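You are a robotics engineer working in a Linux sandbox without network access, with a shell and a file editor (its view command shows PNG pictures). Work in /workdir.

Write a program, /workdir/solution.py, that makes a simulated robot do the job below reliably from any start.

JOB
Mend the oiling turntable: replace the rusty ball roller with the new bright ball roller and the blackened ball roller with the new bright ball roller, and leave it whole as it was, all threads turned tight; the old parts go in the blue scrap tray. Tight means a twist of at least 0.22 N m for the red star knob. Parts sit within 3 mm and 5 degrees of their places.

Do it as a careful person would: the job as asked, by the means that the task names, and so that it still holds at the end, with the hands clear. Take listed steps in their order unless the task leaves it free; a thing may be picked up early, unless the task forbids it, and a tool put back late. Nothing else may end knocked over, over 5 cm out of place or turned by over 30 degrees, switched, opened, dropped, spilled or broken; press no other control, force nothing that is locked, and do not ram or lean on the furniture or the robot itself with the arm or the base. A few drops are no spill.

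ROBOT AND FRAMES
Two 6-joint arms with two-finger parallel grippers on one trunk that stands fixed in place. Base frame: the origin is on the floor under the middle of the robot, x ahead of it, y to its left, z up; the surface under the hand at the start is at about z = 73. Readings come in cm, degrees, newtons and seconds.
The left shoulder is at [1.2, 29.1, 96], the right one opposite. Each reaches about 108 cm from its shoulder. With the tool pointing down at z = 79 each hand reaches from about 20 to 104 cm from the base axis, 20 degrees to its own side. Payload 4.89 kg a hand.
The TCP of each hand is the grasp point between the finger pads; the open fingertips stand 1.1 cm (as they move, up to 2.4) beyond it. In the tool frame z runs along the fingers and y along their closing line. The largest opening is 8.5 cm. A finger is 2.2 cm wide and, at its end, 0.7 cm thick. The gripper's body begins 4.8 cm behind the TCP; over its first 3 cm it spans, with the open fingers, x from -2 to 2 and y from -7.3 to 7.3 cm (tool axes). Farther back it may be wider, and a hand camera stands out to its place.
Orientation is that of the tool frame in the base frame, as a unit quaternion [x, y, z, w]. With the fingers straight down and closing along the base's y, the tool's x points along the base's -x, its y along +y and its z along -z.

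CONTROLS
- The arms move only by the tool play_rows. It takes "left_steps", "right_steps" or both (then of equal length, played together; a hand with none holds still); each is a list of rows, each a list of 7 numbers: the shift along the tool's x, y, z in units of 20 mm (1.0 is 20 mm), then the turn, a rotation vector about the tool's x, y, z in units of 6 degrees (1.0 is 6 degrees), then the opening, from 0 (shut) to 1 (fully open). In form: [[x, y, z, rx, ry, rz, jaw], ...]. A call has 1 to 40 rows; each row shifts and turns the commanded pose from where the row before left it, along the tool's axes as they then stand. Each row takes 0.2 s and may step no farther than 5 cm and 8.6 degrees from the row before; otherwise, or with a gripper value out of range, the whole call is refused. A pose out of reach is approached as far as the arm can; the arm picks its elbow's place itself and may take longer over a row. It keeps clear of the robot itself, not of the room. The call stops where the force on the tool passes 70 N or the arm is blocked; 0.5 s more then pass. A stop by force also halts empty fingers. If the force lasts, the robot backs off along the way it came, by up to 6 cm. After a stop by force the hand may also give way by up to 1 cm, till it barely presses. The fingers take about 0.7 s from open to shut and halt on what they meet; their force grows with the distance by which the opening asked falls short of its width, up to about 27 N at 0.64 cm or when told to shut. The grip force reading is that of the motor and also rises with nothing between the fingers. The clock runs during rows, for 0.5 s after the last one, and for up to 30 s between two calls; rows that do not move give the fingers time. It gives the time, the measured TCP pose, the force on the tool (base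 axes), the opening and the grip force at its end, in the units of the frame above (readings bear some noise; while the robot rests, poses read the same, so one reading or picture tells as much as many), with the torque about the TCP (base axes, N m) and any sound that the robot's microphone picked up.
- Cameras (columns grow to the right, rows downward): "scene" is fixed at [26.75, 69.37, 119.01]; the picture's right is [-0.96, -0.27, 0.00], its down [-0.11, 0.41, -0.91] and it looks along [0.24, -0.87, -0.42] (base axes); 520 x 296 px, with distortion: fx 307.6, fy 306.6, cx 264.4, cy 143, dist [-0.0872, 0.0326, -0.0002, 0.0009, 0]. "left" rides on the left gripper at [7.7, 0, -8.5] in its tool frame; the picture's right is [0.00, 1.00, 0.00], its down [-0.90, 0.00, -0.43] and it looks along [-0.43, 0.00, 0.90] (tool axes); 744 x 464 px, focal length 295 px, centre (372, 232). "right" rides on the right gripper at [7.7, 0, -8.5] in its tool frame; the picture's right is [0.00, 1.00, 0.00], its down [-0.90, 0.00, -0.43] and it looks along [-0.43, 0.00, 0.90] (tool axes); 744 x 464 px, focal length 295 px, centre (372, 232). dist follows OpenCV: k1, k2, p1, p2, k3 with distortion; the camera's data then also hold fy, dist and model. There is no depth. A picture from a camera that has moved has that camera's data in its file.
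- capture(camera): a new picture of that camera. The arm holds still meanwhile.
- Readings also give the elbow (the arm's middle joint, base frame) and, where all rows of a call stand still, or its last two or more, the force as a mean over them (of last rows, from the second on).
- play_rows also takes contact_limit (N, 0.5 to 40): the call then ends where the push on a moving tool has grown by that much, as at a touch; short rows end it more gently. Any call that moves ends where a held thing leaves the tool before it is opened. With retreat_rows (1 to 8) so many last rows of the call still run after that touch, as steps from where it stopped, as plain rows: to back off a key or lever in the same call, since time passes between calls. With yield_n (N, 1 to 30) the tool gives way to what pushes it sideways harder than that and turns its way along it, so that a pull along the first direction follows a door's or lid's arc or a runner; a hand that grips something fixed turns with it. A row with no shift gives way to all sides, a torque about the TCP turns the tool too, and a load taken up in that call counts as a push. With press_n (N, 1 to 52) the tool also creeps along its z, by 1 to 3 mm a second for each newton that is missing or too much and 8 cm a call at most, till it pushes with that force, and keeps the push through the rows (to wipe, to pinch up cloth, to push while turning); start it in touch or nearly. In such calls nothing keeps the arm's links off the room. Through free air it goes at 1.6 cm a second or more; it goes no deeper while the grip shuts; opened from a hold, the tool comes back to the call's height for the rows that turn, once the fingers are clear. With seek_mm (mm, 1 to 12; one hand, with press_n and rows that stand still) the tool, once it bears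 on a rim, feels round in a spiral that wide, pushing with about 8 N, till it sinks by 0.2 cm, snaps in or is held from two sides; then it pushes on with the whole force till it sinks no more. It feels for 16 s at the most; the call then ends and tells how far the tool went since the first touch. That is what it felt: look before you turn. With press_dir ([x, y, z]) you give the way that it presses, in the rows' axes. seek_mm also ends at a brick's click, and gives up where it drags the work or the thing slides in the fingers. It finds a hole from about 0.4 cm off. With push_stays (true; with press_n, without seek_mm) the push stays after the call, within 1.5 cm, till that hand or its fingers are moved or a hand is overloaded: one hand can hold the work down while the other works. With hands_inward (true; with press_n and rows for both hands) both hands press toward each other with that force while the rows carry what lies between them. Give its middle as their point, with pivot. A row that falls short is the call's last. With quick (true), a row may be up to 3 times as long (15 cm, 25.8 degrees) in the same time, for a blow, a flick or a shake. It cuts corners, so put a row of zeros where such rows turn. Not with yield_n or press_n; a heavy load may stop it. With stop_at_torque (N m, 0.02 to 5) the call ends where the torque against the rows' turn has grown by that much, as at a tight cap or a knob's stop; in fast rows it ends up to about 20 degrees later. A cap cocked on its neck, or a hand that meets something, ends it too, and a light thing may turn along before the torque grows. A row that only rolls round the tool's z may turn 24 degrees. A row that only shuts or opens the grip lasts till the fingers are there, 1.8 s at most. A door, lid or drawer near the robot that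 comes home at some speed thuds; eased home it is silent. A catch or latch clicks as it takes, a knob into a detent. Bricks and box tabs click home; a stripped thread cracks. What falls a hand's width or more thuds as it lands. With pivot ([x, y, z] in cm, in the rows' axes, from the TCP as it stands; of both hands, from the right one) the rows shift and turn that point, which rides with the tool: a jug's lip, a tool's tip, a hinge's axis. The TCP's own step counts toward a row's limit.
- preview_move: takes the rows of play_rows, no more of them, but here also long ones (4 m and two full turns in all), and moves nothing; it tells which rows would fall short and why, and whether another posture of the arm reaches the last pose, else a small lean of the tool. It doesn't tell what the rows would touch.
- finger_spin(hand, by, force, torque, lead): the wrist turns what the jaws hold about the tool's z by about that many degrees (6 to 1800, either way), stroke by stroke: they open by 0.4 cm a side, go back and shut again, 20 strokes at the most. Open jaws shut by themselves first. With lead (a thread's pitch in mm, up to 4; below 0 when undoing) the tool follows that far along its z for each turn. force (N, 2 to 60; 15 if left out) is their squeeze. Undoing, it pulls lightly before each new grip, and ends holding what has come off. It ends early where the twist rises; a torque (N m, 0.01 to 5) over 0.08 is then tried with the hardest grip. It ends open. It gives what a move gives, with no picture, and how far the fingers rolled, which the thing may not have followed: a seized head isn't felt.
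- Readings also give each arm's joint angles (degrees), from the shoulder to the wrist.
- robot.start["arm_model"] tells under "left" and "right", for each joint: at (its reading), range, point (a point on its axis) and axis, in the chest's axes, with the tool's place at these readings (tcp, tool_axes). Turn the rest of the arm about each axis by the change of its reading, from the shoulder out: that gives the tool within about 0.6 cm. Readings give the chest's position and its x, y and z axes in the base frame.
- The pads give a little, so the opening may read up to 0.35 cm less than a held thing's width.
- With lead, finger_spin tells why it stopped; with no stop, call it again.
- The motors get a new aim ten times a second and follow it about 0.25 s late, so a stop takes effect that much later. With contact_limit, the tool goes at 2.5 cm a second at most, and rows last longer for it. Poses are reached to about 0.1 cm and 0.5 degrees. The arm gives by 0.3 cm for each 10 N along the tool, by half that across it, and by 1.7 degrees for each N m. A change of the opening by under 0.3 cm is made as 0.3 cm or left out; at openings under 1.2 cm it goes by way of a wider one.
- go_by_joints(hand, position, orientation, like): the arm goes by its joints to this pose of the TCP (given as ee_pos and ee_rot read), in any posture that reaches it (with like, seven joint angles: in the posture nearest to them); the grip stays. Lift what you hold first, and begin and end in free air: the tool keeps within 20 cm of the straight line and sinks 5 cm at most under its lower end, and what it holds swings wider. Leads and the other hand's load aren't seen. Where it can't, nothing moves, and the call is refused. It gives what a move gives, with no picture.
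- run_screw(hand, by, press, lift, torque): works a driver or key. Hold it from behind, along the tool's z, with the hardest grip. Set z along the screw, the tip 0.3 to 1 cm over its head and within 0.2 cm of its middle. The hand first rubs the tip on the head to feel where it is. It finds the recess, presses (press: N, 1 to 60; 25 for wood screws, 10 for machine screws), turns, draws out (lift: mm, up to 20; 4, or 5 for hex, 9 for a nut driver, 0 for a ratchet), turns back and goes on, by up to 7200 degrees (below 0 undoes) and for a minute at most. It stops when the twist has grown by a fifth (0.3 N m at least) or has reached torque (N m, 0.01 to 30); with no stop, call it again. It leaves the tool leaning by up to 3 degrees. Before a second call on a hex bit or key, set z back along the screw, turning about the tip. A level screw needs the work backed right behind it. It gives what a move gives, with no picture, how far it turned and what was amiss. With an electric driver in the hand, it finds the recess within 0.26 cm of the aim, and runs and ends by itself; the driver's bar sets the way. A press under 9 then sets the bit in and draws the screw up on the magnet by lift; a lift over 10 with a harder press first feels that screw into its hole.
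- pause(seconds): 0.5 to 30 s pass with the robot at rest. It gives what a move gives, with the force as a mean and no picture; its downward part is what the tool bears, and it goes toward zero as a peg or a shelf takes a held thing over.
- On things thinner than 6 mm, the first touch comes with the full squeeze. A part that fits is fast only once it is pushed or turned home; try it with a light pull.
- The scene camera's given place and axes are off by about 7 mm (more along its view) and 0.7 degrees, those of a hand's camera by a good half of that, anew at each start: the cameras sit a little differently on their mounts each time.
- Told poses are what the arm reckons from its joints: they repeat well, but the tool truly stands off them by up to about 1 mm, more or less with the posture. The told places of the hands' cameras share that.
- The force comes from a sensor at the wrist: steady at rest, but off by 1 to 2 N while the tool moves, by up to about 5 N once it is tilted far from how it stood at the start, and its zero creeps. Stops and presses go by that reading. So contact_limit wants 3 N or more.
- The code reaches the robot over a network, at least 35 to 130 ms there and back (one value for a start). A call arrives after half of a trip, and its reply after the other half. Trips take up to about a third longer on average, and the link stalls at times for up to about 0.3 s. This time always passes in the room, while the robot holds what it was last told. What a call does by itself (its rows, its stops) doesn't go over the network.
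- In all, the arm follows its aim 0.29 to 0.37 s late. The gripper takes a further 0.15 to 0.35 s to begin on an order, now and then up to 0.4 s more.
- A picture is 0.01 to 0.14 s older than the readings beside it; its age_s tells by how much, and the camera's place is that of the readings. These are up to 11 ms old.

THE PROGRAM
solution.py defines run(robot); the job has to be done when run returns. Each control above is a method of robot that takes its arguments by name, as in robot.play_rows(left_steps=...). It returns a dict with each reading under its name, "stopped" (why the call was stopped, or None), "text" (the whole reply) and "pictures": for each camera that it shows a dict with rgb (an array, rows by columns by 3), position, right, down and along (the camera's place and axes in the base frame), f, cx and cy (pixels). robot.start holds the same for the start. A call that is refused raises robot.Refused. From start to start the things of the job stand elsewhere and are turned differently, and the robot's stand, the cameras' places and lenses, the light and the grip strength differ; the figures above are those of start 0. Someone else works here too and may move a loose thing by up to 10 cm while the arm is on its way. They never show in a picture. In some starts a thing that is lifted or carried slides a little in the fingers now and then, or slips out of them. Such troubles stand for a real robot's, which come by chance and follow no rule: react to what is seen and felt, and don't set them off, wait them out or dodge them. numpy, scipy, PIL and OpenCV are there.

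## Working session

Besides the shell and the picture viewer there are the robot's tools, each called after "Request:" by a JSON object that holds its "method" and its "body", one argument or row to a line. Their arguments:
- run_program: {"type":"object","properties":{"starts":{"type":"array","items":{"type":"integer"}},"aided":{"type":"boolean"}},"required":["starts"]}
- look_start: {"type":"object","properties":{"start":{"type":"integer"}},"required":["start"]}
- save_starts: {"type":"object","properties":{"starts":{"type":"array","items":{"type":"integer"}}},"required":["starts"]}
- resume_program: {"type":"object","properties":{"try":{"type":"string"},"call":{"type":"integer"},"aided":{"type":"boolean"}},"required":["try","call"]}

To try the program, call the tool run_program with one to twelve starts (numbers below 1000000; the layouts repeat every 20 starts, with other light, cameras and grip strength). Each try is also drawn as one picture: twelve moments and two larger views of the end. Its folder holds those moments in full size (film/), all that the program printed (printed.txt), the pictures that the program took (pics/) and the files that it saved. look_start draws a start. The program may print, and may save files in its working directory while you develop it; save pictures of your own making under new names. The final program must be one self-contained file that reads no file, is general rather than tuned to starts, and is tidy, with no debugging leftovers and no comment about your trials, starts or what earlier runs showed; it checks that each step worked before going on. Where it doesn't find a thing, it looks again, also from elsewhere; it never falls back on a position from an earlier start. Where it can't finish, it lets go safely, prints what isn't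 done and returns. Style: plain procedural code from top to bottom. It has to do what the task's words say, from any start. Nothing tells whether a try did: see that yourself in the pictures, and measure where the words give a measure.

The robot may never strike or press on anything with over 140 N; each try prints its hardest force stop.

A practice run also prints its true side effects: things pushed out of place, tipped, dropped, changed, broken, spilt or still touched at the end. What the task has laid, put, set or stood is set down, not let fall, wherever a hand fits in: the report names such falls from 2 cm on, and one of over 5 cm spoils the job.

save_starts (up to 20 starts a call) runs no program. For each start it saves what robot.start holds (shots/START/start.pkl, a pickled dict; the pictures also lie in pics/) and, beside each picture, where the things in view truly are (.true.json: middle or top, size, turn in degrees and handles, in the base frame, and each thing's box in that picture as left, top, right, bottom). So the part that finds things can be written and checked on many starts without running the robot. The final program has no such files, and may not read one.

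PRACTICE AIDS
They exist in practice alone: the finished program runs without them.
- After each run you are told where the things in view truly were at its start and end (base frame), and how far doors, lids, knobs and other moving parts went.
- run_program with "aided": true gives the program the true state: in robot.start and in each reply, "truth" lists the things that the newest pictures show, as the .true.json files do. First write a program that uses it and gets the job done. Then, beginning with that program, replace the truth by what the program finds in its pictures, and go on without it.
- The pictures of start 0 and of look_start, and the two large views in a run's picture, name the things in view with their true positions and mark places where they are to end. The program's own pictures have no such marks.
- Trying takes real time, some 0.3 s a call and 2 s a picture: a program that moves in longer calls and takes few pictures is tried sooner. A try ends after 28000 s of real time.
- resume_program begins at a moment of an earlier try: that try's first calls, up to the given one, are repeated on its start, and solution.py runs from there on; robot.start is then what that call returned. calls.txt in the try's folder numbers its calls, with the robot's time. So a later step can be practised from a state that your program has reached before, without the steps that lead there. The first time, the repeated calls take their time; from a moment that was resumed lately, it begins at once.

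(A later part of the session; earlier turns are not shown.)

Request:
{"method": "run_program", "body": {
  "starts": [26,27,28,29,30,31,32,33,34,35,36,37],
  "aided": true
}}

```text
start 26: the program ran to its end; ended at 698 s after 463 calls; force stops 0; side effects: none; picture: runs/016_start26/film.png
truly, at the start (base frame, cm): turntable base middle [46.8, -24.3, 77.6], turned -96.0 degrees; bright ball roller middle [30.6, -26.1, 75.0], turned -98.0 degrees; bright ball roller middle [29.9, -31.6, 75.0], turned -98.0 degrees; turntable disc middle [46.8, -24.3, 80.8], turned -96.0 degrees; brass bush middle [46.8, -24.3, 78.3], turned -96.0 degrees; wide washer middle [46.8, -24.3, 81.1], turned -96.0 degrees; red star knob middle [46.8, -24.3, 82.4], turned -96.0 degrees; turn scrap top [33.0, 11.0, 73.4], turned -76.0 degrees; wax brush middle [33.5, -44.5, 78.3], turned -90.0 degrees; turntable leaflet middle [74.2, -13.5, 86.3], turned -95.0 degrees; red stain bottle middle [33.5, -51.7, 77.0], turned -90.0 degrees; black stain bottle middle [26.0, -48.1, 77.0], turned -90.0 degrees; brown wax stick middle [26.0, -55.3, 76.8], turned -90.0 degrees; cork block middle [33.5, -58.9, 76.5], turned -90.0 degrees; yellow duster middle [52.0, -51.4, 75.8], its own corners [[49.4, -48.5, 73.9], [52.6, -59.3, 73.7], [51.2, -48.4, 78.1], [53.3, -42.4, 76.5]], 18% lying open; blue scrap tray middle [33.0, 11.0, 74.5], turned -76.0 degrees
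truly, at the end (base frame, cm): turntable base middle [46.8, -24.4, 77.6], turned -96.0 degrees; bright ball roller middle [45.5, -17.7, 75.9], turned -96.0 degrees; turntable disc middle [46.9, -24.5, 80.8], turned -96.0 degrees; wide washer middle [46.9, -24.4, 81.1], turned -97.0 degrees; red star knob middle [46.8, -24.4, 82.4], turned 28.0 degrees; rusty ball roller middle [33.4, 9.0, 74.8], turned -146.0 degrees; blackened ball roller middle [32.5, 13.3, 74.8], turned -167.0 degrees; turn scrap top [33.0, 11.0, 73.4], turned -76.0 degrees; turntable leaflet middle [74.2, -13.5, 86.3], turned -95.0 degrees; pale drawer middle [28.5, -10.0, 77.4], turned -83.0 degrees; spare roller holder middle [30.3, -28.9, 73.9], turned -98.0 degrees; wax brush middle [33.5, -44.5, 78.3], turned -90.0 degrees; yellow duster middle [52.0, -51.4, 75.8], its own corners [[49.4, -48.5, 73.9], [52.6, -59.3, 73.7], [51.2, -48.4, 78.1], [53.3, -42.4, 76.5]], 18% lying open; blue scrap tray middle [33.0, 11.0, 74.5], turned -76.0 degrees; red stain bottle middle [33.5, -51.7, 77.0], turned -90.0 degrees; black stain bottle middle [26.0, -48.1, 77.0], turned -90.0 degrees
The turntable is mended; the knob took a twist of at least 0.30 N m.

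start 27: the program ran to its end; ended at 748 s after 501 calls; force stops 0; side effects: none; picture: runs/016_start27/film.png
truly, at the start (base frame, cm): turntable base middle [49.2, -10.7, 77.6], turned -77.0 degrees; bright ball roller middle [29.6, -15.1, 75.0], turned -83.0 degrees; bright ball roller middle [27.5, -25.2, 74.4], turned -87.0 degrees; turntable disc middle [49.2, -10.7, 80.8], turned -77.0 degrees; brass bush middle [49.2, -10.7, 78.3], turned -77.0 degrees; wide washer middle [49.2, -10.7, 81.1], turned -77.0 degrees; red star knob middle [49.2, -10.7, 82.4], turned -77.0 degrees; turn scrap top [29.1, 18.6, 73.4], turned -115.0 degrees; finishing box leaflet middle [74.4, -49.5, 86.3], turned -90.0 degrees; yellow duster middle [52.0, -41.4, 75.8], its own corners [[49.4, -38.5, 73.9], [52.6, -49.3, 73.7], [51.2, -38.4, 78.1], [53.3, -32.4, 76.5]], 18% lying open; turntable leaflet middle [72.5, -4.5, 86.3], turned -90.0 degrees; wax brush middle [33.5, -34.5, 78.3], turned -90.0 degrees; finishing box middle [51.0, -50.5, 75.0], turned -90.0 degrees; red stain bottle middle [33.5, -41.7, 77.0], turned -90.0 degrees; pale drawer middle [28.5, 0.0, 77.4], turned -83.0 degrees; cork block middle [33.5, -48.9, 76.5], turned -90.0 degrees
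truly, at the end (base frame, cm): turntable base middle [49.1, -10.7, 77.6], turned -77.0 degrees; turntable disc middle [49.0, -10.7, 80.8], turned -77.0 degrees; wide washer middle [49.1, -10.7, 81.1], turned -74.0 degrees; red star knob middle [49.1, -10.7, 82.4], turned 40.0 degrees; rusty ball roller middle [30.0, 20.7, 74.8], turned -68.0 degrees; blackened ball roller middle [28.2, 16.6, 74.8], turned -77.0 degrees; turn scrap top [29.1, 18.6, 73.4], turned -115.0 degrees; turntable leaflet middle [72.5, -4.5, 86.3], turned -90.0 degrees; pale drawer middle [28.5, 0.0, 77.4], turned -83.0 degrees; spare roller holder middle [30.0, -17.9, 73.9], turned -83.0 degrees; wax brush middle [33.5, -34.5, 78.3], turned -90.0 degrees; blue scrap tray middle [29.1, 18.6, 74.5], turned -115.0 degrees; yellow duster middle [52.0, -41.4, 75.8], its own corners [[49.4, -38.5, 73.9], [52.6, -49.3, 73.7], [51.2, -38.4, 78.1], [53.3, -32.4, 76.5]], 18% lying open
The turntable is mended; the knob took a twist of at least 0.30 N m.

start 28: the program ran to its end; ended at 666 s after 477 calls; force stops 0; side effects: none; picture: runs/016_start28/film.png
truly, at the start (base frame, cm): turntable base middle [48.9, 1.3, 77.6], turned -102.0 degrees; bright ball roller middle [31.5, -13.8, 75.0], turned -86.0 degrees; bright ball roller middle [31.9, -19.4, 75.0], turned -86.0 degrees; turntable disc middle [48.9, 1.3, 80.8], turned -102.0 degrees; wide washer middle [48.9, 1.3, 81.1], turned -102.0 degrees; red star knob middle [48.9, 1.3, 82.4], turned -102.0 degrees; turn scrap top [37.1, 22.9, 73.4], turned -114.0 degrees; folded green t-shirt middle [66.9, 58.6, 75.9], turned -89.0 degrees; turntable leaflet middle [74.5, 5.6, 86.3], turned -86.0 degrees;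 folded green t-shirt middle [68.6, 59.1, 73.9], turned -91.0 degrees; yellow duster middle [52.0, -36.4, 75.8], its own corners [[49.4, -33.5, 73.9], [52.6, -44.3, 73.7], [51.2, -33.5, 78.1], [53.3, -27.4, 76.5]], 18% lying open; wax brush middle [33.5, -29.5, 78.3], turned -90.0 degrees; spare roller holder middle [31.7, -16.6, 73.9], turned -86.0 degrees; blue scrap tray middle [37.1, 22.9, 74.5], turned -114.0 degrees; red stain bottle middle [33.5, -36.7, 77.0], turned -90.0 degrees; finishing box leaflet middle [74.4, -44.5, 86.3], turned -90.0 degrees
truly, at the end (base frame, cm): turntable base middle [49.1, 1.1, 77.6], turned -103.0 degrees; bright ball roller middle [45.6, -4.7, 75.9], turned -103.0 degrees; turntable disc middle [49.0, 1.2, 80.8], turned -102.0 degrees; wide washer middle [49.1, 1.2, 81.1], turned -104.0 degrees; red star knob middle [49.1, 1.1, 82.4], turned 38.0 degrees; rusty ball roller middle [37.9, 24.9, 74.8], turned -32.0 degrees; blackened ball roller middle [35.1, 20.6, 74.8], turned -71.0 degrees; turn scrap top [37.1, 22.9, 73.4], turned -114.0 degrees; turntable leaflet middle [74.5, 5.6, 86.3], turned -86.0 degrees; pale drawer middle [28.5, 5.0, 77.4], turned -83.0 degrees; blue scrap tray middle [37.1, 22.9, 74.5], turned -114.0 degrees; spare roller holder middle [31.7, -16.6, 73.9], turned -86.0 degrees; wax brush middle [33.5, -29.5, 78.3], turned -90.0 degrees
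Trying again: the blackened roller left the fingers.
The turntable is mended; the knob took a twist of at least 0.30 N m.

start 29: the program ran to its end; ended at 697 s after 448 calls; force stops 0; side effects: none; picture: runs/016_start29/film.png
truly, at the start (base frame, cm): turntable base middle [53.7, -10.5, 77.6], turned -84.0 degrees; bright ball roller middle [37.2, -27.3, 75.0], turned -77.0 degrees; bright ball roller middle [31.6, -30.4, 74.4], turned -45.0 degrees; turntable disc middle [53.7, -10.5, 80.8], turned -84.0 degrees; brass bush middle [53.7, -10.5, 78.3], turned -84.0 degrees; wide washer middle [53.7, -10.5, 81.1], turned -84.0 degrees; red star knob middle [53.7, -10.5, 82.4], turned -84.0 degrees; turn scrap top [40.7, 18.3, 73.4], turned -100.0 degrees; blue scrap tray middle [40.7, 18.3, 74.5], turned -100.0 degrees; yellow duster middle [57.0, -46.4, 75.8], its own corners [[54.4, -43.5, 73.9], [57.6, -54.3, 73.7], [56.2, -43.4, 78.1], [58.3, -37.4, 76.5]], 18% lying open; finishing box leaflet middle [79.4, -54.5, 86.3], turned -90.0 degrees; turntable leaflet middle [75.8, -9.7, 86.3], turned -90.0 degrees; wax brush middle [38.5, -39.5, 78.3], turned -90.0 degrees; pale drawer middle [33.5, -5.0, 77.4], turned -83.0 degrees; red stain bottle middle [38.5, -46.7, 77.0], turned -90.0 degrees; finishing box middle [56.0, -55.5, 75.0], turned -90.0 degrees
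truly, at the end (base frame, cm): turntable base middle [53.6, -10.5, 77.6], turned -85.0 degrees; turntable disc middle [53.6, -10.4, 80.8], turned -85.0 degrees; wide washer middle [53.7, -10.4, 81.1], turned -84.0 degrees; red star knob middle [53.6, -10.5, 82.4], turned 43.0 degrees; rusty ball roller middle [41.1, 20.6, 74.8], turned -174.0 degrees; blackened ball roller middle [40.2, 16.2, 74.8], turned -45.0 degrees; turn scrap top [40.7, 18.3, 73.4], turned -100.0 degrees; turntable leaflet middle [75.8, -9.7, 86.3], turned -90.0 degrees; pale drawer middle [33.5, -5.0, 77.4], turned -83.0 degrees; blue scrap tray middle [40.7, 18.3, 74.5], turned -100.0 degrees; spare roller holder middle [37.8, -30.0, 73.9], turned -77.0 degrees; wax brush middle [38.5, -39.5, 78.3], turned -90.0 degrees
The turntable is mended; the knob took a twist of at least 0.30 N m.

start 30: the program ran to its end; ended at 654 s after 460 calls; force stops 0; side effects: none; picture: runs/016_start30/film.png
truly, at the start (base frame, cm): turntable base middle [55.2, -9.9, 77.6], turned -96.0 degrees; bright ball roller middle [40.5, -32.8, 74.4], turned -64.0 degrees; bright ball roller middle [52.4, -16.1, 75.9], turned -96.0 degrees; bright ball roller middle [38.0, -24.3, 75.0], turned -75.0 degrees; turntable disc middle [55.2, -9.9, 80.8], turned -96.0 degrees; wide washer middle [55.2, -9.9, 81.1], turned -96.0 degrees; red star knob middle [55.2, -9.9, 82.4], turned -96.0 degrees; wax brush middle [38.5, -39.5, 78.3], turned -90.0 degrees; yellow duster middle [57.0, -46.4, 75.8], its own corners [[54.4, -43.5, 73.9], [57.6, -54.3, 73.7], [56.2, -43.5, 78.1], [58.3, -37.4, 76.5]], 18% lying open; red stain bottle middle [38.5, -46.7, 77.0], turned -90.0 degrees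; spare roller holder middle [37.3, -21.6, 73.9], turned -75.0 degrees; black stain bottle middle [31.0, -43.1, 77.0], turned -90.0 degrees; turntable leaflet middle [78.9, -8.1, 86.3], turned -93.0 degrees; cork block middle [38.5, -53.9, 76.5], turned -90.0 degrees; pale drawer middle [33.5, -5.0, 77.4], turned -83.0 degrees; brown wax stick middle [31.0, -50.3, 76.8], turned -90.0 degrees
truly, at the end (base frame, cm): turntable base middle [55.2, -10.0, 77.6], turned -96.0 degrees; bright ball roller middle [52.4, -16.2, 75.9], turned -96.0 degrees; turntable disc middle [55.2, -10.1, 80.8], turned -96.0 degrees; wide washer middle [55.2, -10.0, 81.1], turned -108.0 degrees; red star knob middle [55.2, -10.0, 82.4], turned 36.0 degrees; rusty ball roller middle [32.7, 15.0, 74.8], turned -9.0 degrees; blackened ball roller middle [32.3, 10.6, 74.8], turned -26.0 degrees; turn scrap top [32.5, 12.8, 73.4], turned -94.0 degrees; turntable leaflet middle [78.9, -8.1, 86.3], turned -93.0 degrees; pale drawer middle [33.5, -5.0, 77.4], turned -83.0 degrees; spare roller holder middle [37.3, -21.6, 73.9], turned -75.0 degrees; blue scrap tray middle [32.5, 12.8, 74.5], turned -94.0 degrees; wax brush middle [38.5, -39.5, 78.3], turned -90.0 degrees
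The turntable is mended; the knob took a twist of at least 0.30 N m.

start 31: the program ran to its end; ended at 689 s after 498 calls; force stops 0; side effects: none; picture: runs/016_start31/film.png
truly, at the start (base frame, cm): turntable base middle [53.7, -7.4, 77.6], turned -86.0 degrees; bright ball roller middle [36.7, -31.5, 74.4], turned -116.0 degrees; turntable disc middle [53.7, -7.4, 80.8], turned -86.0 degrees; brass bush middle [53.7, -7.4, 78.3], turned -86.0 degrees; wide washer middle [53.7, -7.4, 81.1], turned -86.0 degrees; red star knob middle [53.7, -7.4, 82.4], turned -86.0 degrees; yellow duster middle [62.0, -46.4, 75.8], its own corners [[59.4, -43.5, 73.9], [62.6, -54.3, 73.7], [61.2, -43.5, 78.1], [63.3, -37.4, 76.5]], 18% lying open; finishing box leaflet middle [84.4, -54.5, 86.3], turned -90.0 degrees; wax brush middle [43.5, -39.5, 78.3], turned -90.0 degrees; red stain bottle middle [43.5, -46.7, 77.0], turned -90.0 degrees; finishing box middle [61.0, -55.5, 75.0], turned -90.0 degrees; blue scrap tray middle [41.0, 16.5, 74.5], turned -92.0 degrees; cork block middle [43.5, -53.9, 76.5], turned -90.0 degrees; spare roller holder middle [43.5, -28.8, 73.9], turned -92.0 degrees; yellow oil bottle middle [43.5, -61.1, 77.8], turned -90.0 degrees; black stain bottle middle [36.0, -43.1, 77.0], turned -90.0 degrees
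truly, at the end (base frame, cm): turntable base middle [53.7, -7.5, 77.6], turned -86.0 degrees; turntable disc middle [53.6, -7.5, 80.8], turned -86.0 degrees; wide washer middle [53.7, -7.5, 81.1], turned -84.0 degrees; red star knob middle [53.7, -7.5, 82.4], turned 33.0 degrees; rusty ball roller middle [41.0, 18.8, 74.8], turned -6.0 degrees; blackened ball roller middle [41.0, 14.4, 74.8], turned 4.0 degrees; turn scrap top [41.0, 16.5, 73.4], turned -92.0 degrees; pale drawer middle [38.5, -5.0, 77.4], turned -83.0 degrees; blue scrap tray middle [41.0, 16.5, 74.5], turned -92.0 degrees; turntable leaflet middle [85.2, -9.5, 86.3], turned -98.0 degrees; spare roller holder middle [43.5, -28.8, 73.9], turned -92.0 degrees; wax brush middle [43.5, -39.5, 78.3], turned -90.0 degrees
The turntable is mended; the knob took a twist of at least 0.30 N m.

start 32: the program ran to its end; ended at 772 s after 553 calls; force stops 0; side effects: none; picture: runs/016_start32/film.png
truly, at the start (base frame, cm): turntable base middle [48.6, -13.2, 77.6], turned -86.0 degrees; bright ball roller middle [27.1, -23.4, 74.4], turned 105.0 degrees; bright ball roller middle [31.9, -33.6, 74.4], turned -139.0 degrees; bright ball roller middle [46.1, -6.8, 75.9], turned -86.0 degrees; turntable disc middle [48.6, -13.2, 80.8], turned -86.0 degrees; brass bush middle [48.6, -13.2, 78.3], turned -86.0 degrees; wide washer middle [48.6, -13.2, 81.1], turned -86.0 degrees; red star knob middle [48.6, -13.2, 82.4], turned -86.0 degrees; turn scrap top [31.4, 9.3, 73.4], turned 105.0 degrees; yellow duster middle [52.0, -46.4, 75.8], its own corners [[49.4, -43.5, 73.9], [52.6, -54.3, 73.7], [51.2, -43.4, 78.1], [53.3, -37.4, 76.5]], 18% lying open; wax brush middle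 [33.5, -39.5, 78.3], turned -90.0 degrees; turntable leaflet middle [72.9, -6.3, 86.3], turned -92.0 degrees; red stain bottle middle [33.5, -46.7, 77.0], turned -90.0 degrees; cork block middle [33.5, -53.9, 76.5], turned -90.0 degrees; finishing box middle [51.0, -55.5, 75.0], turned -90.0 degrees; black stain bottle middle [26.0, -43.1, 77.0], turned -90.0 degrees
truly, at the end (base frame, cm): turntable base middle [48.5, -13.2, 77.6], turned -86.0 degrees; bright ball roller middle [46.0, -6.9, 75.9], turned -86.0 degrees; turntable disc middle [48.4, -13.2, 80.8], turned -87.0 degrees; wide washer middle [48.5, -13.2, 81.1], turned -86.0 degrees; red star knob middle [48.5, -13.2, 82.4], turned 22.0 degrees; rusty ball roller middle [31.9, 7.2, 74.8], turned -167.0 degrees; blackened ball roller middle [30.9, 11.4, 74.8], turned -166.0 degrees; turn scrap top [31.4, 9.3, 73.4], turned 105.0 degrees; turntable leaflet middle [72.9, -6.3, 86.3], turned -92.0 degrees; pale drawer middle [28.5, -5.0, 77.4], turned -83.0 degrees; spare roller holder middle [32.6, -23.9, 73.9], turned -81.0 degrees; blue scrap tray middle [31.4, 9.3, 74.5], turned 105.0 degrees; wax brush middle [33.5, -39.5, 78.3], turned -90.0 degrees; yellow duster middle [52.0, -46.4, 75.8], its own corners [[49.4, -43.5, 73.9], [52.6, -54.3, 73.7], [51.2, -43.4, 78.1], [53.3, -37.4, 76.5]], 18% lying open
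Trying again: the first new roller does not go onto its seat.
The turntable is mended; the knob took a twist of at least 0.30 N m.

start 33: the program ran to its end; ended at 913 s after 688 calls; force stops 0; side effects: none; picture: runs/016_start33/film.png
truly, at the start (base frame, cm): turntable base middle [47.6, -7.3, 77.6], turned -97.0 degrees; bright ball roller middle [28.7, -21.7, 75.0], turned -89.0 degrees; bright ball roller middle [31.5, -31.3, 74.4], turned -63.0 degrees; turntable disc middle [47.6, -7.3, 80.8], turned -97.0 degrees; brass bush middle [47.6, -7.3, 78.3], turned -97.0 degrees; wide washer middle [47.6, -7.3, 81.1], turned -97.0 degrees; red star knob middle [47.6, -7.3, 82.4], turned -97.0 degrees; yellow duster middle [52.0, -46.4, 75.8], its own corners [[49.4, -43.5, 73.9], [52.6, -54.3, 73.7], [51.2, -43.4, 78.1], [53.3, -37.4, 76.5]], 18% lying open; turntable leaflet middle [70.8, -8.2, 86.3], turned -90.0 degrees; finishing box leaflet middle [74.4, -54.5, 86.3], turned -90.0 degrees; wax brush middle [33.5, -39.5, 78.3], turned -90.0 degrees; red stain bottle middle [33.5, -46.7, 77.0], turned -90.0 degrees; finishing box middle [51.0, -55.5, 75.0], turned -90.0 degrees; cork block middle [33.5, -53.9, 76.5], turned -90.0 degrees; spare roller holder middle [28.7, -24.5, 73.9], turned -89.0 degrees; pale drawer middle [28.5, -5.0, 77.4], turned -83.0 degrees
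truly, at the end (base frame, cm): turntable base middle [47.7, -7.4, 77.6], turned -97.0 degrees; turntable disc middle [47.6, -7.4, 80.8], turned -97.0 degrees; wide washer middle [47.6, -7.5, 81.1], turned -98.0 degrees; red star knob middle [47.7, -7.4, 82.4], turned 36.0 degrees; rusty ball roller middle [27.1, 12.4, 74.8], turned -49.0 degrees; blackened ball roller middle [27.0, 7.8, 74.8], turned -77.0 degrees; turn scrap top [27.1, 10.0, 73.4], turned -92.0 degrees; turntable leaflet middle [70.8, -8.2, 86.3], turned -90.0 degrees; pale drawer middle [28.5, -4.5, 77.4], turned -78.0 degrees; blue scrap tray middle [27.1, 10.0, 74.5], turned -92.0 degrees; spare roller holder middle [28.7, -24.4, 73.9], turned -89.0 degrees
Trying again: the second new roller does not go onto its seat.
Trying again: the second new roller does not go onto its seat.
The turntable is mended; the knob took a twist of at least 0.30 N m.

start 34: the program ran to its end; ended at 672 s after 444 calls; force stops 0; side effects: none; picture: runs/016_start34/film.png
truly, at the start (base frame, cm): turntable base middle [43.3, -5.2, 77.6], turned -88.0 degrees; bright ball roller middle [26.7, -27.8, 75.0], turned -78.0 degrees; bright ball roller middle [41.4, -11.7, 75.9], turned -88.0 degrees; bright ball roller middle [36.1, -24.6, 74.4], turned -70.0 degrees; turntable disc middle [43.3, -5.2, 80.8], turned -88.0 degrees; brass bush middle [43.3, -5.2, 78.3], turned -88.0 degrees; wide washer middle [43.3, -5.2, 81.1], turned -88.0 degrees; red star knob middle [43.3, -5.2, 82.4], turned -88.0 degrees; turn scrap top [36.1, 18.9, 73.4], turned -73.0 degrees; turntable leaflet middle [66.0, -4.0, 86.3], turned -89.0 degrees; yellow duster middle [52.0, -46.4, 75.8],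 its own corners [[49.4, -43.5, 73.9], [52.6, -54.3, 73.7], [51.2, -43.5, 78.1], [53.3, -37.4, 76.5]], 18% lying open; finishing box leaflet middle [74.4, -54.5, 86.3], turned -90.0 degrees; wax brush middle [33.5, -39.5, 78.3], turned -90.0 degrees; folded green t-shirt middle [66.9, 48.6, 75.9], turned -89.0 degrees
truly, at the end (base frame, cm): turntable base middle [43.4, -5.2, 77.6], turned -88.0 degrees; bright ball roller middle [41.5, -11.7, 75.9], turned -88.0 degrees; turntable disc middle [43.3, -5.2, 80.8], turned -88.0 degrees; brass bush middle [43.3, -5.2, 78.3], turned -89.0 degrees; wide washer middle [43.3, -5.2, 81.1], turned -84.0 degrees; red star knob middle [43.4, -5.2, 82.4], turned 37.0 degrees; rusty ball roller middle [36.7, 16.8, 74.8], turned -138.0 degrees; blackened ball roller middle [35.4, 21.1, 74.8], turned -158.0 degrees; turn scrap top [36.1, 18.9, 73.4], turned -73.0 degrees; turntable leaflet middle [66.0, -4.0, 86.3], turned -89.0 degrees; pale drawer middle [28.5, -5.0, 77.4], turned -83.0 degrees; blue scrap tray middle [36.1, 18.9, 74.5], turned -73.0 degrees; spare roller holder middle [27.3, -30.6, 73.9], turned -78.0 degrees
The turntable is mended; the knob took a twist of at least 0.30 N m.

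start 35: the program ran to its end; ended at 795 s after 549 calls; force stops 0; side effects: none; picture: runs/016_start35/film.png
truly, at the start (base frame, cm): turntable base middle [52.0, -7.6, 77.6], turned -87.0 degrees; bright ball roller middle [41.3, -26.1, 74.4], turned 31.0 degrees; bright ball roller middle [50.2, -14.1, 75.9], turned -87.0 degrees; bright ball roller middle [40.2, -33.4, 74.4], turned 91.0 degrees; turntable disc middle [52.0, -7.6, 80.8], turned -87.0 degrees; brass bush middle [52.0, -7.6, 78.3], turned -87.0 degrees; wide washer middle [52.0, -7.6, 81.1], turned -87.0 degrees; red star knob middle [52.0, -7.6, 82.4], turned -87.0 degrees; yellow duster middle [57.0, -46.4, 75.8], its own corners [[54.4, -43.5, 73.9], [57.6, -54.3, 73.7], [56.2, -43.5, 78.1], [58.3, -37.4, 76.5]], 18% lying open; wax brush middle [38.5, -39.5, 78.3], turned -90.0 degrees; finishing box leaflet middle [79.4, -54.5, 86.3], turned -90.0 degrees; red stain bottle middle [38.5, -46.7, 77.0], turned -90.0 degrees; finishing box middle [56.0, -55.5, 75.0], turned -90.0 degrees; cork block middle [38.5, -53.9, 76.5], turned -90.0 degrees; blue scrap tray middle [39.4, 16.9, 74.5], turned -90.0 degrees; turntable leaflet middle [76.4, -8.2, 86.3], turned -83.0 degrees
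truly, at the end (base frame, cm): turntable base middle [52.0, -7.6, 77.6], turned -87.0 degrees; bright ball roller middle [50.2, -14.1, 75.9], turned -87.0 degrees; turntable disc middle [51.9, -7.5, 80.8], turned -88.0 degrees; wide washer middle [52.0, -7.6, 81.1], turned -86.0 degrees; red star knob middle [52.0, -7.6, 82.4], turned 34.0 degrees; rusty ball roller middle [39.4, 19.2, 74.8], turned -127.0 degrees; blackened ball roller middle [39.3, 14.7, 74.8], turned 3.0 degrees; turn scrap top [39.4, 16.9, 73.4], turned -90.0 degrees; turntable leaflet middle [76.4, -8.2, 86.3], turned -83.0 degrees; pale drawer middle [33.5, -5.0, 77.4], turned -83.0 degrees; blue scrap tray middle [39.4, 16.9, 74.5], turned -90.0 degrees; spare roller holder middle [33.6, -26.5, 73.9], turned -82.0 degrees
Trying again: the second new roller does not go onto its seat.
The turntable is mended; the knob took a twist of at least 0.30 N m.

start 36: the program ran to its end; ended at 622 s after 477 calls; force stops 0; side effects: none; picture: runs/016_start36/film.png
truly, at the start (base frame, cm): turntable base middle [50.1, -17.2, 77.6], turned -91.0 degrees; bright ball roller middle [26.6, -28.2, 74.4], turned 115.0 degrees; turntable disc middle [50.1, -17.2, 80.8], turned -91.0 degrees; wide washer middle [50.1, -17.2, 81.1], turned -91.0 degrees; red star knob middle [50.1, -17.2, 82.4], turned -91.0 degrees; turn scrap top [39.7, 7.4, 73.4], turned 1.0 degrees; turntable leaflet middle [75.7, -4.6, 86.3], turned -94.0 degrees; yellow duster middle [52.0, -46.4, 75.8], its own corners [[49.4, -43.5, 73.9], [52.6, -54.3, 73.7], [51.2, -43.5, 78.1], [53.3, -37.4, 76.5]], 18% lying open; wax brush middle [33.5, -39.5, 78.3], turned -90.0 degrees; blue scrap tray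 middle [39.7, 7.4, 74.5], turned 1.0 degrees; red stain bottle middle [33.5, -46.7, 77.0], turned -90.0 degrees; spare roller holder middle [34.1, -28.9, 73.9], turned -95.0 degrees; finishing box leaflet middle [74.4, -54.5, 86.3], turned -90.0 degrees; pale drawer middle [28.5, -5.0, 77.4], turned -83.0 degrees; cork block middle [33.5, -53.9, 76.5], turned -90.0 degrees; black stain bottle middle [26.0, -43.1, 77.0], turned -90.0 degrees
truly, at the end (base frame, cm): turntable base middle [50.1, -17.2, 77.6], turned -91.0 degrees; bright ball roller middle [27.2, -20.1, 74.4], turned 32.0 degrees; bright ball roller middle [47.9, -23.6, 75.9], turned -91.0 degrees; bright ball roller middle [35.4, -20.6, 74.4], turned -164.0 degrees; bright ball roller middle [55.7, -13.3, 75.9], turned -91.0 degrees; bright ball roller middle [48.2, -10.6, 75.9], turned -93.0 degrees; turntable disc middle [56.0, 19.3, 76.5], turned -92.0 degrees; brass bush middle [56.1, 19.3, 75.6], turned -92.0 degrees; wide washer middle [38.2, -4.7, 73.2], turned 109.0 degrees; red star knob middle [54.1, 0.7, 74.0], turned -66.0 degrees; rusty ball roller middle [41.7, 7.5, 74.8], turned -91.0 degrees; blackened ball roller middle [55.5, -21.3, 75.9], turned -91.0 degrees; turn scrap top [39.7, 7.4, 73.4], turned 1.0 degrees; pale drawer middle [28.5, -5.0, 77.4], turned -83.0 degrees; blue scrap tray middle [39.7, 7.4, 74.5], turned 1.0 degrees; turntable leaflet middle [75.7, -4.6, 86.3], turned -94.0 degrees
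Trying again: the first new roller does not go onto its seat.
Trying again: the first new roller does not go onto its seat.
Trying again: the first new roller left the fingers.
Trying again: the fingers did not close on the first new roller.
Trying again: the fingers did not close on the first new roller.
Trying again: the fingers did not close on the first new roller.
Trying again: the fingers did not close on the first new roller.
Trying again: the fingers did not close on the first new roller.
Stopped because the first new roller could not be brought to its place. Not done: replace the rusty roller; replace the blackened roller; put back the disc; put back the washer; screw the knob tight.

start 37: the program ran to its end; ended at 832 s after 564 calls; force stops 0; side effects: none; picture: runs/016_start37/film.png
truly, at the start (base frame, cm): turntable base middle [52.4, -8.7, 77.6], turned -94.0 degrees; bright ball roller middle [33.6, -24.4, 75.0], turned -76.0 degrees; bright ball roller middle [49.9, -15.0, 75.9], turned -94.0 degrees; bright ball roller middle [41.4, -25.4, 74.4], turned -132.0 degrees; turntable disc middle [52.4, -8.7, 80.8], turned -94.0 degrees; brass bush middle [52.4, -8.7, 78.3], turned -94.0 degrees; wide washer middle [52.4, -8.7, 81.1], turned -94.0 degrees; red star knob middle [52.4, -8.7, 82.4], turned -94.0 degrees; turn scrap top [40.0, 12.9, 73.4], turned -95.0 degrees; yellow duster middle [57.0, -46.4, 75.8], its own corners [[54.4, -43.5, 73.9], [57.6, -54.3, 73.7], [56.2, -43.5, 78.1], [58.3, -37.4, 76.5]], 18% lying open; wax brush middle [38.5, -39.5, 78.3], turned -90.0 degrees; red stain bottle middle [38.5, -46.7, 77.0], turned -90.0 degrees; blue scrap tray middle [40.0, 12.9, 74.5], turned -95.0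 degrees; spare roller holder middle [34.3, -27.1, 73.9], turned -76.0 degrees; black stain bottle middle [31.0, -43.1, 77.0], turned -90.0 degrees; cork block middle [38.5, -53.9, 76.5], turned -90.0 degrees
truly, at the end (base frame, cm): turntable base middle [52.3, -8.8, 77.6], turned -94.0 degrees; bright ball roller middle [49.8, -15.1, 75.9], turned -94.0 degrees; turntable disc middle [52.3, -8.9, 80.8], turned -94.0 degrees; wide washer middle [52.3, -8.8, 81.1], turned -95.0 degrees; red star knob middle [52.3, -8.8, 82.4], turned 32.0 degrees; rusty ball roller middle [40.1, 15.1, 74.8], turned -24.0 degrees; blackened ball roller middle [39.8, 10.7, 74.8], turned -14.0 degrees; turn scrap top [40.0, 12.9, 73.4], turned -95.0 degrees; turntable leaflet middle [75.4, -7.8, 86.3], turned -87.0 degrees; pale drawer middle [33.5, -5.0, 77.4], turned -83.0 degrees; blue scrap tray middle [40.0, 12.9, 74.5], turned -95.0 degrees; spare roller holder middle [34.3, -27.1, 73.9], turned -76.0 degrees; wax brush middle [38.5, -39.5, 78.3], turned -90.0 degrees
Trying again: the first new roller does not go onto its seat.
The turntable is mended; the knob took a twist of at least 0.30 N m.
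```

```bash
cd /workdir; for s in 26 27 28 29 30 31 32 33 34 35 36 37; do echo == $s; grep "SLID\|MISHAP\|SOUND\|STOP\|SHORT\|GAVE\|END" runs/016_start$s/log.txt | cut -c1-260; done
```

```text
== 26
 698.0 #463 END real 1295
== 27
 335.9 #241 HOLD rusty roller score 0.64 fixed [0.2  0.01 0.  ] 0.74 loose [-0.01 -0.   -0.01] -0.43 0.86 offset [-0.06 -0.01  4.1 ] T [-0.04 -0.03  3.99] t0 SLID
 747.8 #501 END real 1368
== 28
 327.2 #253 STOP stopped in row 6 (left hand): the held thing left the tool; the commanded pose is now the measured one p [53.53 -3.68 13.64] F [-0.4, 0.1, -0.5] Tz 0.0 gap 0.0 gf 25.7 J7 32.2 stopped in row 6 (left hand): the held thing left the tool; the com
 327.2 #253 MISHAP the blackened roller left the fingers p [53.53 -3.68 13.64] F [-0.4, 0.1, -0.5] Tz 0.0 gap 0.0 gf 25.7 J7 32.2 stopped in row 6 (left hand): the held thing left the tool; the comman
 354.8 #276 HOLD blackened roller score 0.52 fixed [ 0.4   0.34 -0.  ] 0.38 loose [ 0.12  0.02 -0.27] -0.6 0.36 offset [-0.26 -0.23  4.68] T [0.75 0.1  3.17] t15 SLID
 666.1 #477 END real 1238
== 29
 697.3 #448 END real 1258
== 30
 261.9 #194 HOLD rusty roller score 0.73 fixed [0.09 0.01 0.  ] 0.89 loose [-0.01  0.   -0.  ] -0.24 0.9 offset [0.02 0.01 3.87] T [0.05 0.06 3.73] t0 SLID
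 653.8 #460 END real 1251
== 31
 689.3 #498 END real 1253
== 32
 379.3 #291 MISHAP the first new roller does not go onto its seat p [ 42.   -13.8    6.72] F [0.1, 0.3, -0.6] Tz -0.01 gap 2.81 gf 45.0 J7 5.4 
 772.5 #553 END real 1347
== 33
 498.5 #396 MISHAP the second new roller does not go onto its seat p [ 52.78 -12.17   6.92] F [0.0, 1.0, -1.0] Tz -0.02 gap 2.77 gf 27.5 J7 -1.8 
 604.0 #486 MISHAP the second new roller does not go onto its seat p [ 52.87 -12.14   6.98] F [0.0, 1.0, -0.3] Tz -0.02 gap 2.77 gf 27.6 J7 48.0 
 913.0 #688 END real 1586
== 34
 671.5 #444 END real 1200
== 35
 464.6 #355 MISHAP the second new roller does not go onto its seat p [ 57.85 -11.47   6.87] F [0.4, 0.0, -1.2] Tz 0.01 gap 2.75 gf 30.2 J7 35.6 
 794.8 #549 END real 1412
== 36
 395.1 #288 MISHAP the first new roller does not go onto its seat p [ 43.24 -17.23   6.72] F [-0.9, 0.0, -0.2] Tz 0.01 gap 2.81 gf 33.4 J7 46.4 
 509.1 #382 MISHAP the first new roller does not go onto its seat p [ 43.42 -17.19   6.81] F [-0.3, -0.1, -0.9] Tz -0.01 gap 2.81 gf 33.8 J7 46.5 
 533.6 #401 STOP stopped in row 5 (left hand): the held thing left the tool; the commanded pose is now the measured one p [ 34.67 -17.26   9.05] F [-0.3, 0.4, 0.4] Tz -0.01 gap 0.0 gf 27.4 J7 52.3 stopped in row 5 (left hand): the held thing left the tool; the
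 533.6 #401 MISHAP the first new roller left the fingers p [ 34.67 -17.26   9.05] F [-0.3, 0.4, 0.4] Tz -0.01 gap 0.0 gf 27.4 J7 52.3 stopped in row 5 (left hand): the held thing left the tool; the comman
 557.9 #422 MISHAP the fingers did not close on the first new roller p [ 47.42 -10.64   6.75] F [-1.0, 1.2, 5.3] Tz 0.0 gap 0.0 gf 23.8 J7 40.3 
 572.4 #435 MISHAP the fingers did not close on the first new roller p [ 47.14 -10.59   6.94] F [-0.5, 0.0, 0.2] Tz 0.01 gap 0.0 gf 26.7 J7 40.4 
 586.9 #448 MISHAP the fingers did not close on the first new roller p [ 46.98 -10.55   7.05] F [-0.7, -0.1, 0.4] Tz 0.02 gap 0.0 gf 26.5 J7 40.2 
 601.8 #461 MISHAP the fingers did not close on the first new roller p [ 46.93 -10.47   7.17] F [-0.4, 0.1, 0.3] Tz 0.01 gap 0.0 gf 27.4 J7 40.3 
 617.1 #474 MISHAP the fingers did not close on the first new roller p [ 47.49 -10.63   6.73] F [-0.9, -0.4, 7.2] Tz 0.01 gap 0.0 gf 23.9 J7 40.3 
 617.1 #474 GAVE UP the first new roller could not be brought to its place
 622.0 #477 END real 959
== 37
 398.8 #288 MISHAP the first new roller does not go onto its seat p [45.81 -8.39  6.91] F [0.2, -0.8, -0.2] Tz 0.0 gap 2.77 gf 25.5 J7 -10.1 
 832.1 #564 END real 1428
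```

```bash
cd /workdir; show(){ awk -v a=$2 -v b=$3 '{n=substr($2,2)+0; if(n>=a&&n<=b) print}' runs/$1/log.txt | grep -v "   pocket" | cut -c1-${4:-215}; }; echo 32; show 016_start32 205 325 | awk 'NR<22||NR>32'; echo 37; show 016_start37 205 240; echo 35;  show 016_start35 275 305
```

```text
32
 278.8 #205    spot rusty roller [31.82  7.21  0.33] score 0.96
 278.8 #205 FOUND rusty roller [31.83  7.21  0.37] share 1.0 T [31.9, 7.2, 74.8] y-167.0 t0
 282.9 #209    measure (10.0, 2.63) [ 48.58 -13.2   -0.  ] moved [-0.01 -0.   -0.  ] score 0.73 share 0.62
 282.9 #209 BASE [ 48.58 -13.2   -0.  ] -32.0 ['soot', 'steel', 'steel', None, 'steel'] T [48.6, -13.2, 77.6] y-86.0 t0
 286.7 #213    spot first new roller [ 31.9  -33.62   0.  ] score 0.83
 286.7 #213 FOUND first new roller [ 31.92 -33.64  -0.06] share 0.88 T [31.9, -33.6, 74.4] y-139.0 t0
 286.7 #214 attitude first new roller -50 0.0 room 1.37
 291.0 #218    measure (1.4, 2.22) [ 31.95 -33.63  -0.06] moved [ 0.03  0.01 -0.  ] score 0.85 share 0.92
 296.1 #221 closed first new roller p [ 31.93 -33.7    3.73] F [-0.3, 0.5, 1.2] Tz 0.01 gap 2.81 gf 44.7 J7 11.4 
 296.1 #222 HOLD first new roller score 0.69 fixed [-0.06 -0.05 -0.  ] 0.74 loose [-0.06 -0.    0.04] -0.68 0.75 offset [-0.04 -0.01  3.79] T [10.94  2.87  3.83] t0 
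 302.2 #224 carried first new roller p [ 41.73 -13.64  15.7 ] F [0.1, 0.1, -0.4] Tz 0.0 gap 2.81 gf 45.0 J7 -4.2 
 302.2 #225 attitude first new roller -40 0.0 room 2.88
 305.0 #228 HOLD first new roller score 0.68 fixed [ 0.02  0.01 -0.  ] 0.79 loose [-0.09 -0.    0.04] -1.42 0.84 offset [-0.02  0.    3.79] T [ 0.05 -0.    3.77] t0 
 305.0 #228    measure (1.16, 1.2) [ 41.78 -13.63   1.5 ] moved [ 0.    0.05 -0.  ] score 0.97 share 0.7
 309.6 #231 fit first new roller nudge [0. 0. 0.] high 0.84 p [ 41.84 -13.63   6.13] F [0.9, 0.8, -0.7] Tz 0.01 gap 2.81 gf 44.6 J7 5.4 stopped in row 8 (left hand): the force on the tool changed by as much
 313.4 #234 fit first new roller nudge [-0.15  0.    0.  ] high 1.0 p [ 41.7  -13.63   6.29] F [1.3, 0.8, 0.2] Tz 0.01 gap 2.81 gf 44.8 J7 5.7 stopped in row 7 (left hand): the force on the tool changed by as much
 317.9 #238 fit first new roller nudge [-0.08 -0.13  0.  ] high 0.97 p [ 41.75 -13.75   6.26] F [0.6, 1.1, 0.3] Tz 0.01 gap 2.81 gf 44.7 J7 5.7 stopped in row 6 (left hand): the force on the tool changed by as much
 321.7 #241 fit first new roller nudge [ 0.07 -0.13  0.  ] high 0.85 p [ 41.85 -13.7    6.14] F [0.4, 1.0, -0.4] Tz 0.0 gap 2.81 gf 45.0 J7 5.6 stopped in row 8 (left hand): the force on the tool changed by as much
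 330.1 #249 fit first new roller nudge [ 0.15 -0.    0.  ] high 0.87 p [ 41.91 -13.65   6.16] F [-0.9, 0.7, -0.7] Tz 0.01 gap 2.81 gf 44.9 J7 5.4 stopped in row 8 (left hand): the force on the tool changed by as muc
 333.9 #252 fit first new roller nudge [0.08 0.13 0.  ] high 0.95 p [ 41.85 -13.54   6.24] F [-0.3, -1.0, 0.7] Tz 0.01 gap 2.81 gf 45.0 J7 5.5 stopped in row 7 (left hand): the force on the tool changed by as much
 338.3 #256 fit first new roller nudge [-0.08  0.13  0.  ] high 1.08 p [ 41.64 -13.49   6.37] F [-0.4, 0.7, 0.6] Tz 0.01 gap 2.81 gf 44.5 J7 5.5 stopped in row 6 (left hand): the force on the tool changed by as much
 379.3 #291 spot first new roller [38.  -2.4] free 5.38
 382.9 #293 carried first new roller p [38.03 -2.43  9.09] F [0.2, 0.5, -0.6] Tz 0.0 gap 2.81 gf 45.0 J7 -0.1 
 386.9 #295 set down first new roller -0.11 p [38.14 -2.36  3.68] F [0.1, -0.1, 0.8] Tz 0.01 gap 2.81 gf 44.9 J7 0.0 stopped in row 9 (left hand): the force on the tool changed by as much
 388.2 #296 let go first new roller [38.17 -2.37 -0.11] p [38.13 -2.36  3.67] F [0.1, 0.0, 0.0] Tz 0.01 gap 4.16 gf 0.1 J7 0.0 
 394.3 #302    spot first new roller [38.01 -2.37 -0.11] score 0.81
 394.3 #302 FOUND first new roller [38.04 -2.33 -0.05] share 0.92 T [38.1, -2.3, 74.4] y-128.0 t0
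 394.3 #303 attitude first new roller -130 0.0 room 2.29
 399.4 #307    measure (1.4, 2.22) [38.08 -2.31 -0.05] moved [ 0.04  0.02 -0.  ] score 0.81 share 0.86
 403.4 #310 closed first new roller p [38.13 -2.32  3.74] F [-0.5, 0.6, 0.1] Tz 0.01 gap 2.81 gf 45.0 J7 -90.3 
 403.4 #311 HOLD first new roller score 0.55 fixed [ 0.    0.04 -0.  ] 0.66 loose [-0.14 -0.01  0.25] 0.22 0.74 offset [-0.04  0.01  3.78] T [0.   0.03 3.81] t0 
 407.3 #313 carried first new roller p [ 41.74 -13.61   9.11] F [-0.1, 0.7, -0.7] Tz 0.0 gap 2.81 gf 44.6 J7 -84.4 
 407.3 #314 attitude first new roller -130 0.0 room 2.59
 409.7 #317 HOLD first new roller score 0.64 fixed [ 0.01  0.   -0.  ] 0.8 loose [-0.15 -0.    0.11] -1.8 0.79 offset [-0.03  0.01  3.78] T [-0.01  0.06  3.78] t0 
 409.7 #317    measure (1.16, 1.2) [ 41.86 -13.63   1.5 ] moved [ 0.08  0.05 -0.  ] score 0.97 share 0.72
 414.7 #319 fit first new roller nudge [0. 0. 0.] high -0.01 p [ 41.86 -13.59   5.28] F [0.2, 0.3, 0.9] Tz 0.01 gap 2.81 gf 45.0 J7 -84.5 stopped in row 13 (left hand): the force on the tool changed by as muc
 415.9 #320 let go first new roller [ 41.84 -13.63   1.49] p [ 41.86 -13.59   5.28] F [0.0, 0.4, 0.4] Tz 0.02 gap 4.16 gf 0.0 J7 -84.5 
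37
 295.3 #205    spot rusty roller [40.05 15.14  0.33] score 0.94
 295.3 #205 FOUND rusty roller [40.09 15.12  0.34] share 0.98 T [40.1, 15.1, 74.8] y-24.0 t0
 299.8 #209    measure (10.0, 2.63) [52.41 -8.77 -0.  ] moved [ 0.   -0.01 -0.  ] score 0.74 share 0.68
 299.8 #209 BASE [52.41 -8.77 -0.  ] 31.75 ['steel', 'steel', None, 'steel', 'soot'] T [52.4, -8.7, 77.6] y-94.0 t0
 304.3 #213    spot first new roller [ 33.62 -24.4    0.6 ] score 0.81
 304.3 #213 FOUND first new roller [ 33.63 -24.44   0.58] share 0.88 T [33.6, -24.4, 75.0] y-76.0 t0
 304.3 #214 attitude first new roller -70 0.0 room 1.17
 309.6 #218    measure (1.4, 2.22) [ 33.63 -24.43   0.58] moved [-0.    0.01 -0.  ] score 0.89 share 0.92
 314.8 #221 closed first new roller p [ 33.65 -24.4    4.33] F [0.1, -0.2, 1.3] Tz 0.02 gap 2.77 gf 25.7 J7 -13.2 
 314.8 #222 HOLD first new roller score 0.66 fixed [0.   0.05 0.  ] 0.78 loose [-0.25  0.    0.22] -2.16 0.84 offset [-0.03 -0.01  3.74] T [ 0.03 -0.05  3.71] t0 
 320.3 #224 carried first new roller p [45.55 -8.22 12.75] F [-0.3, -0.4, 0.1] Tz 0.01 gap 2.77 gf 25.7 J7 -30.4 
 320.3 #225 attitude first new roller -50 0.0 room 2.59
 323.1 #228 HOLD first new roller score 0.71 fixed [0.   0.01 0.  ] 0.78 loose [-0.32  0.01  0.28] -2.88 0.84 offset [-0.02 -0.01  3.74] T [-0.01 -0.03  3.67] t0 
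 323.1 #228    measure (1.16, 1.2) [45.58 -8.25  1.5 ] moved [-0.02  0.01 -0.  ] score 0.98 share 0.8
 327.0 #230 fit first new roller nudge [0. 0. 0.] high 0.93 p [45.61 -8.2   6.18] F [0.4, -0.4, -0.1] Tz 0.0 gap 2.77 gf 26.2 J7 -10.5 stopped in row 8 (left hand): the force on the tool changed by as much
 331.0 #233 fit first new roller nudge [-0.15  0.    0.  ] high 0.99 p [45.52 -8.23  6.24] F [1.2, 0.1, 0.7] Tz 0.01 gap 2.77 gf 25.7 J7 -10.2 stopped in row 7 (left hand): the force on the tool changed by as much
 335.9 #237 fit first new roller nudge [-0.08 -0.13  0.  ] high 1.02 p [45.54 -8.3   6.27] F [1.0, 0.3, 0.6] Tz 0.0 gap 2.77 gf 25.4 J7 -10.4 stopped in row 7 (left hand): the force on the tool changed by as much
 340.1 #240 fit first new roller nudge [ 0.07 -0.13  0.  ] high 0.99 p [45.63 -8.28  6.24] F [-0.2, -0.1, 1.1] Tz 0.01 gap 2.77 gf 25.9 J7 -10.4 stopped in row 8 (left hand): the force on the tool changed by as much
35
 374.5 #278    spot second new roller [ 41.27 -26.05   0.  ] score 0.79
 374.5 #278 FOUND second new roller [ 41.32 -26.09  -0.02] share 0.91 T [41.3, -26.1, 74.4] y31.0 t0
 374.5 #279 attitude second new roller 0 0.0 room 2.58
 378.2 #282    measure (1.4, 2.22) [ 41.32 -26.12  -0.02] moved [ 0.   -0.03 -0.  ] score 0.74 share 0.8
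 382.5 #285 closed second new roller p [ 41.33 -26.09   3.72] F [0.0, -0.1, -0.4] Tz 0.0 gap 2.75 gf 29.3 J7 52.7 
 382.5 #286 HOLD second new roller score 0.6 fixed [-0.04  0.02 -0.  ] 0.69 loose [-0.06 -0.    0.18] 0.95 0.78 offset [-0.05  0.01  3.74] T [0.   0.03 3.74] t0 
 387.5 #288 carried second new roller p [ 57.6  -11.36   8.99] F [0.3, -0.1, -1.2] Tz -0.01 gap 2.75 gf 29.8 J7 35.8 
 387.5 #289 attitude second new roller 0 0.0 room 3.27
 390.0 #292 HOLD second new roller score 0.54 fixed [ 0.01 -0.01 -0.  ] 0.72 loose [-0.22 -0.    0.19] -2.05 0.81 offset [-0.04 -0.01  3.74] T [-0.05  0.04  3.69] t0 
 390.0 #292    measure (1.16, 1.2) [ 57.6  -11.33   1.5 ] moved [-0.06  0.01 -0.  ] score 0.95 share 0.82
 394.6 #295 fit second new roller nudge [0. 0. 0.] high 0.96 p [ 57.59 -11.32   6.2 ] F [0.9, 0.3, -1.3] Tz 0.01 gap 2.75 gf 30.0 J7 35.6 stopped in row 7 (left hand): the force on the tool changed by as much
 398.4 #298 fit second new roller nudge [-0.15  0.    0.  ] high 1.02 p [ 57.52 -11.33   6.26] F [1.0, 0.6, -0.4] Tz 0.0 gap 2.75 gf 29.8 J7 35.2 stopped in row 7 (left hand): the force on the tool changed by as muc
 403.2 #302 fit second new roller nudge [-0.08 -0.13  0.  ] high 1.07 p [ 57.57 -11.46   6.31] F [0.7, 1.0, -0.2] Tz 0.02 gap 2.75 gf 29.7 J7 35.4 stopped in row 7 (left hand): the force on the tool changed by as mu
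```

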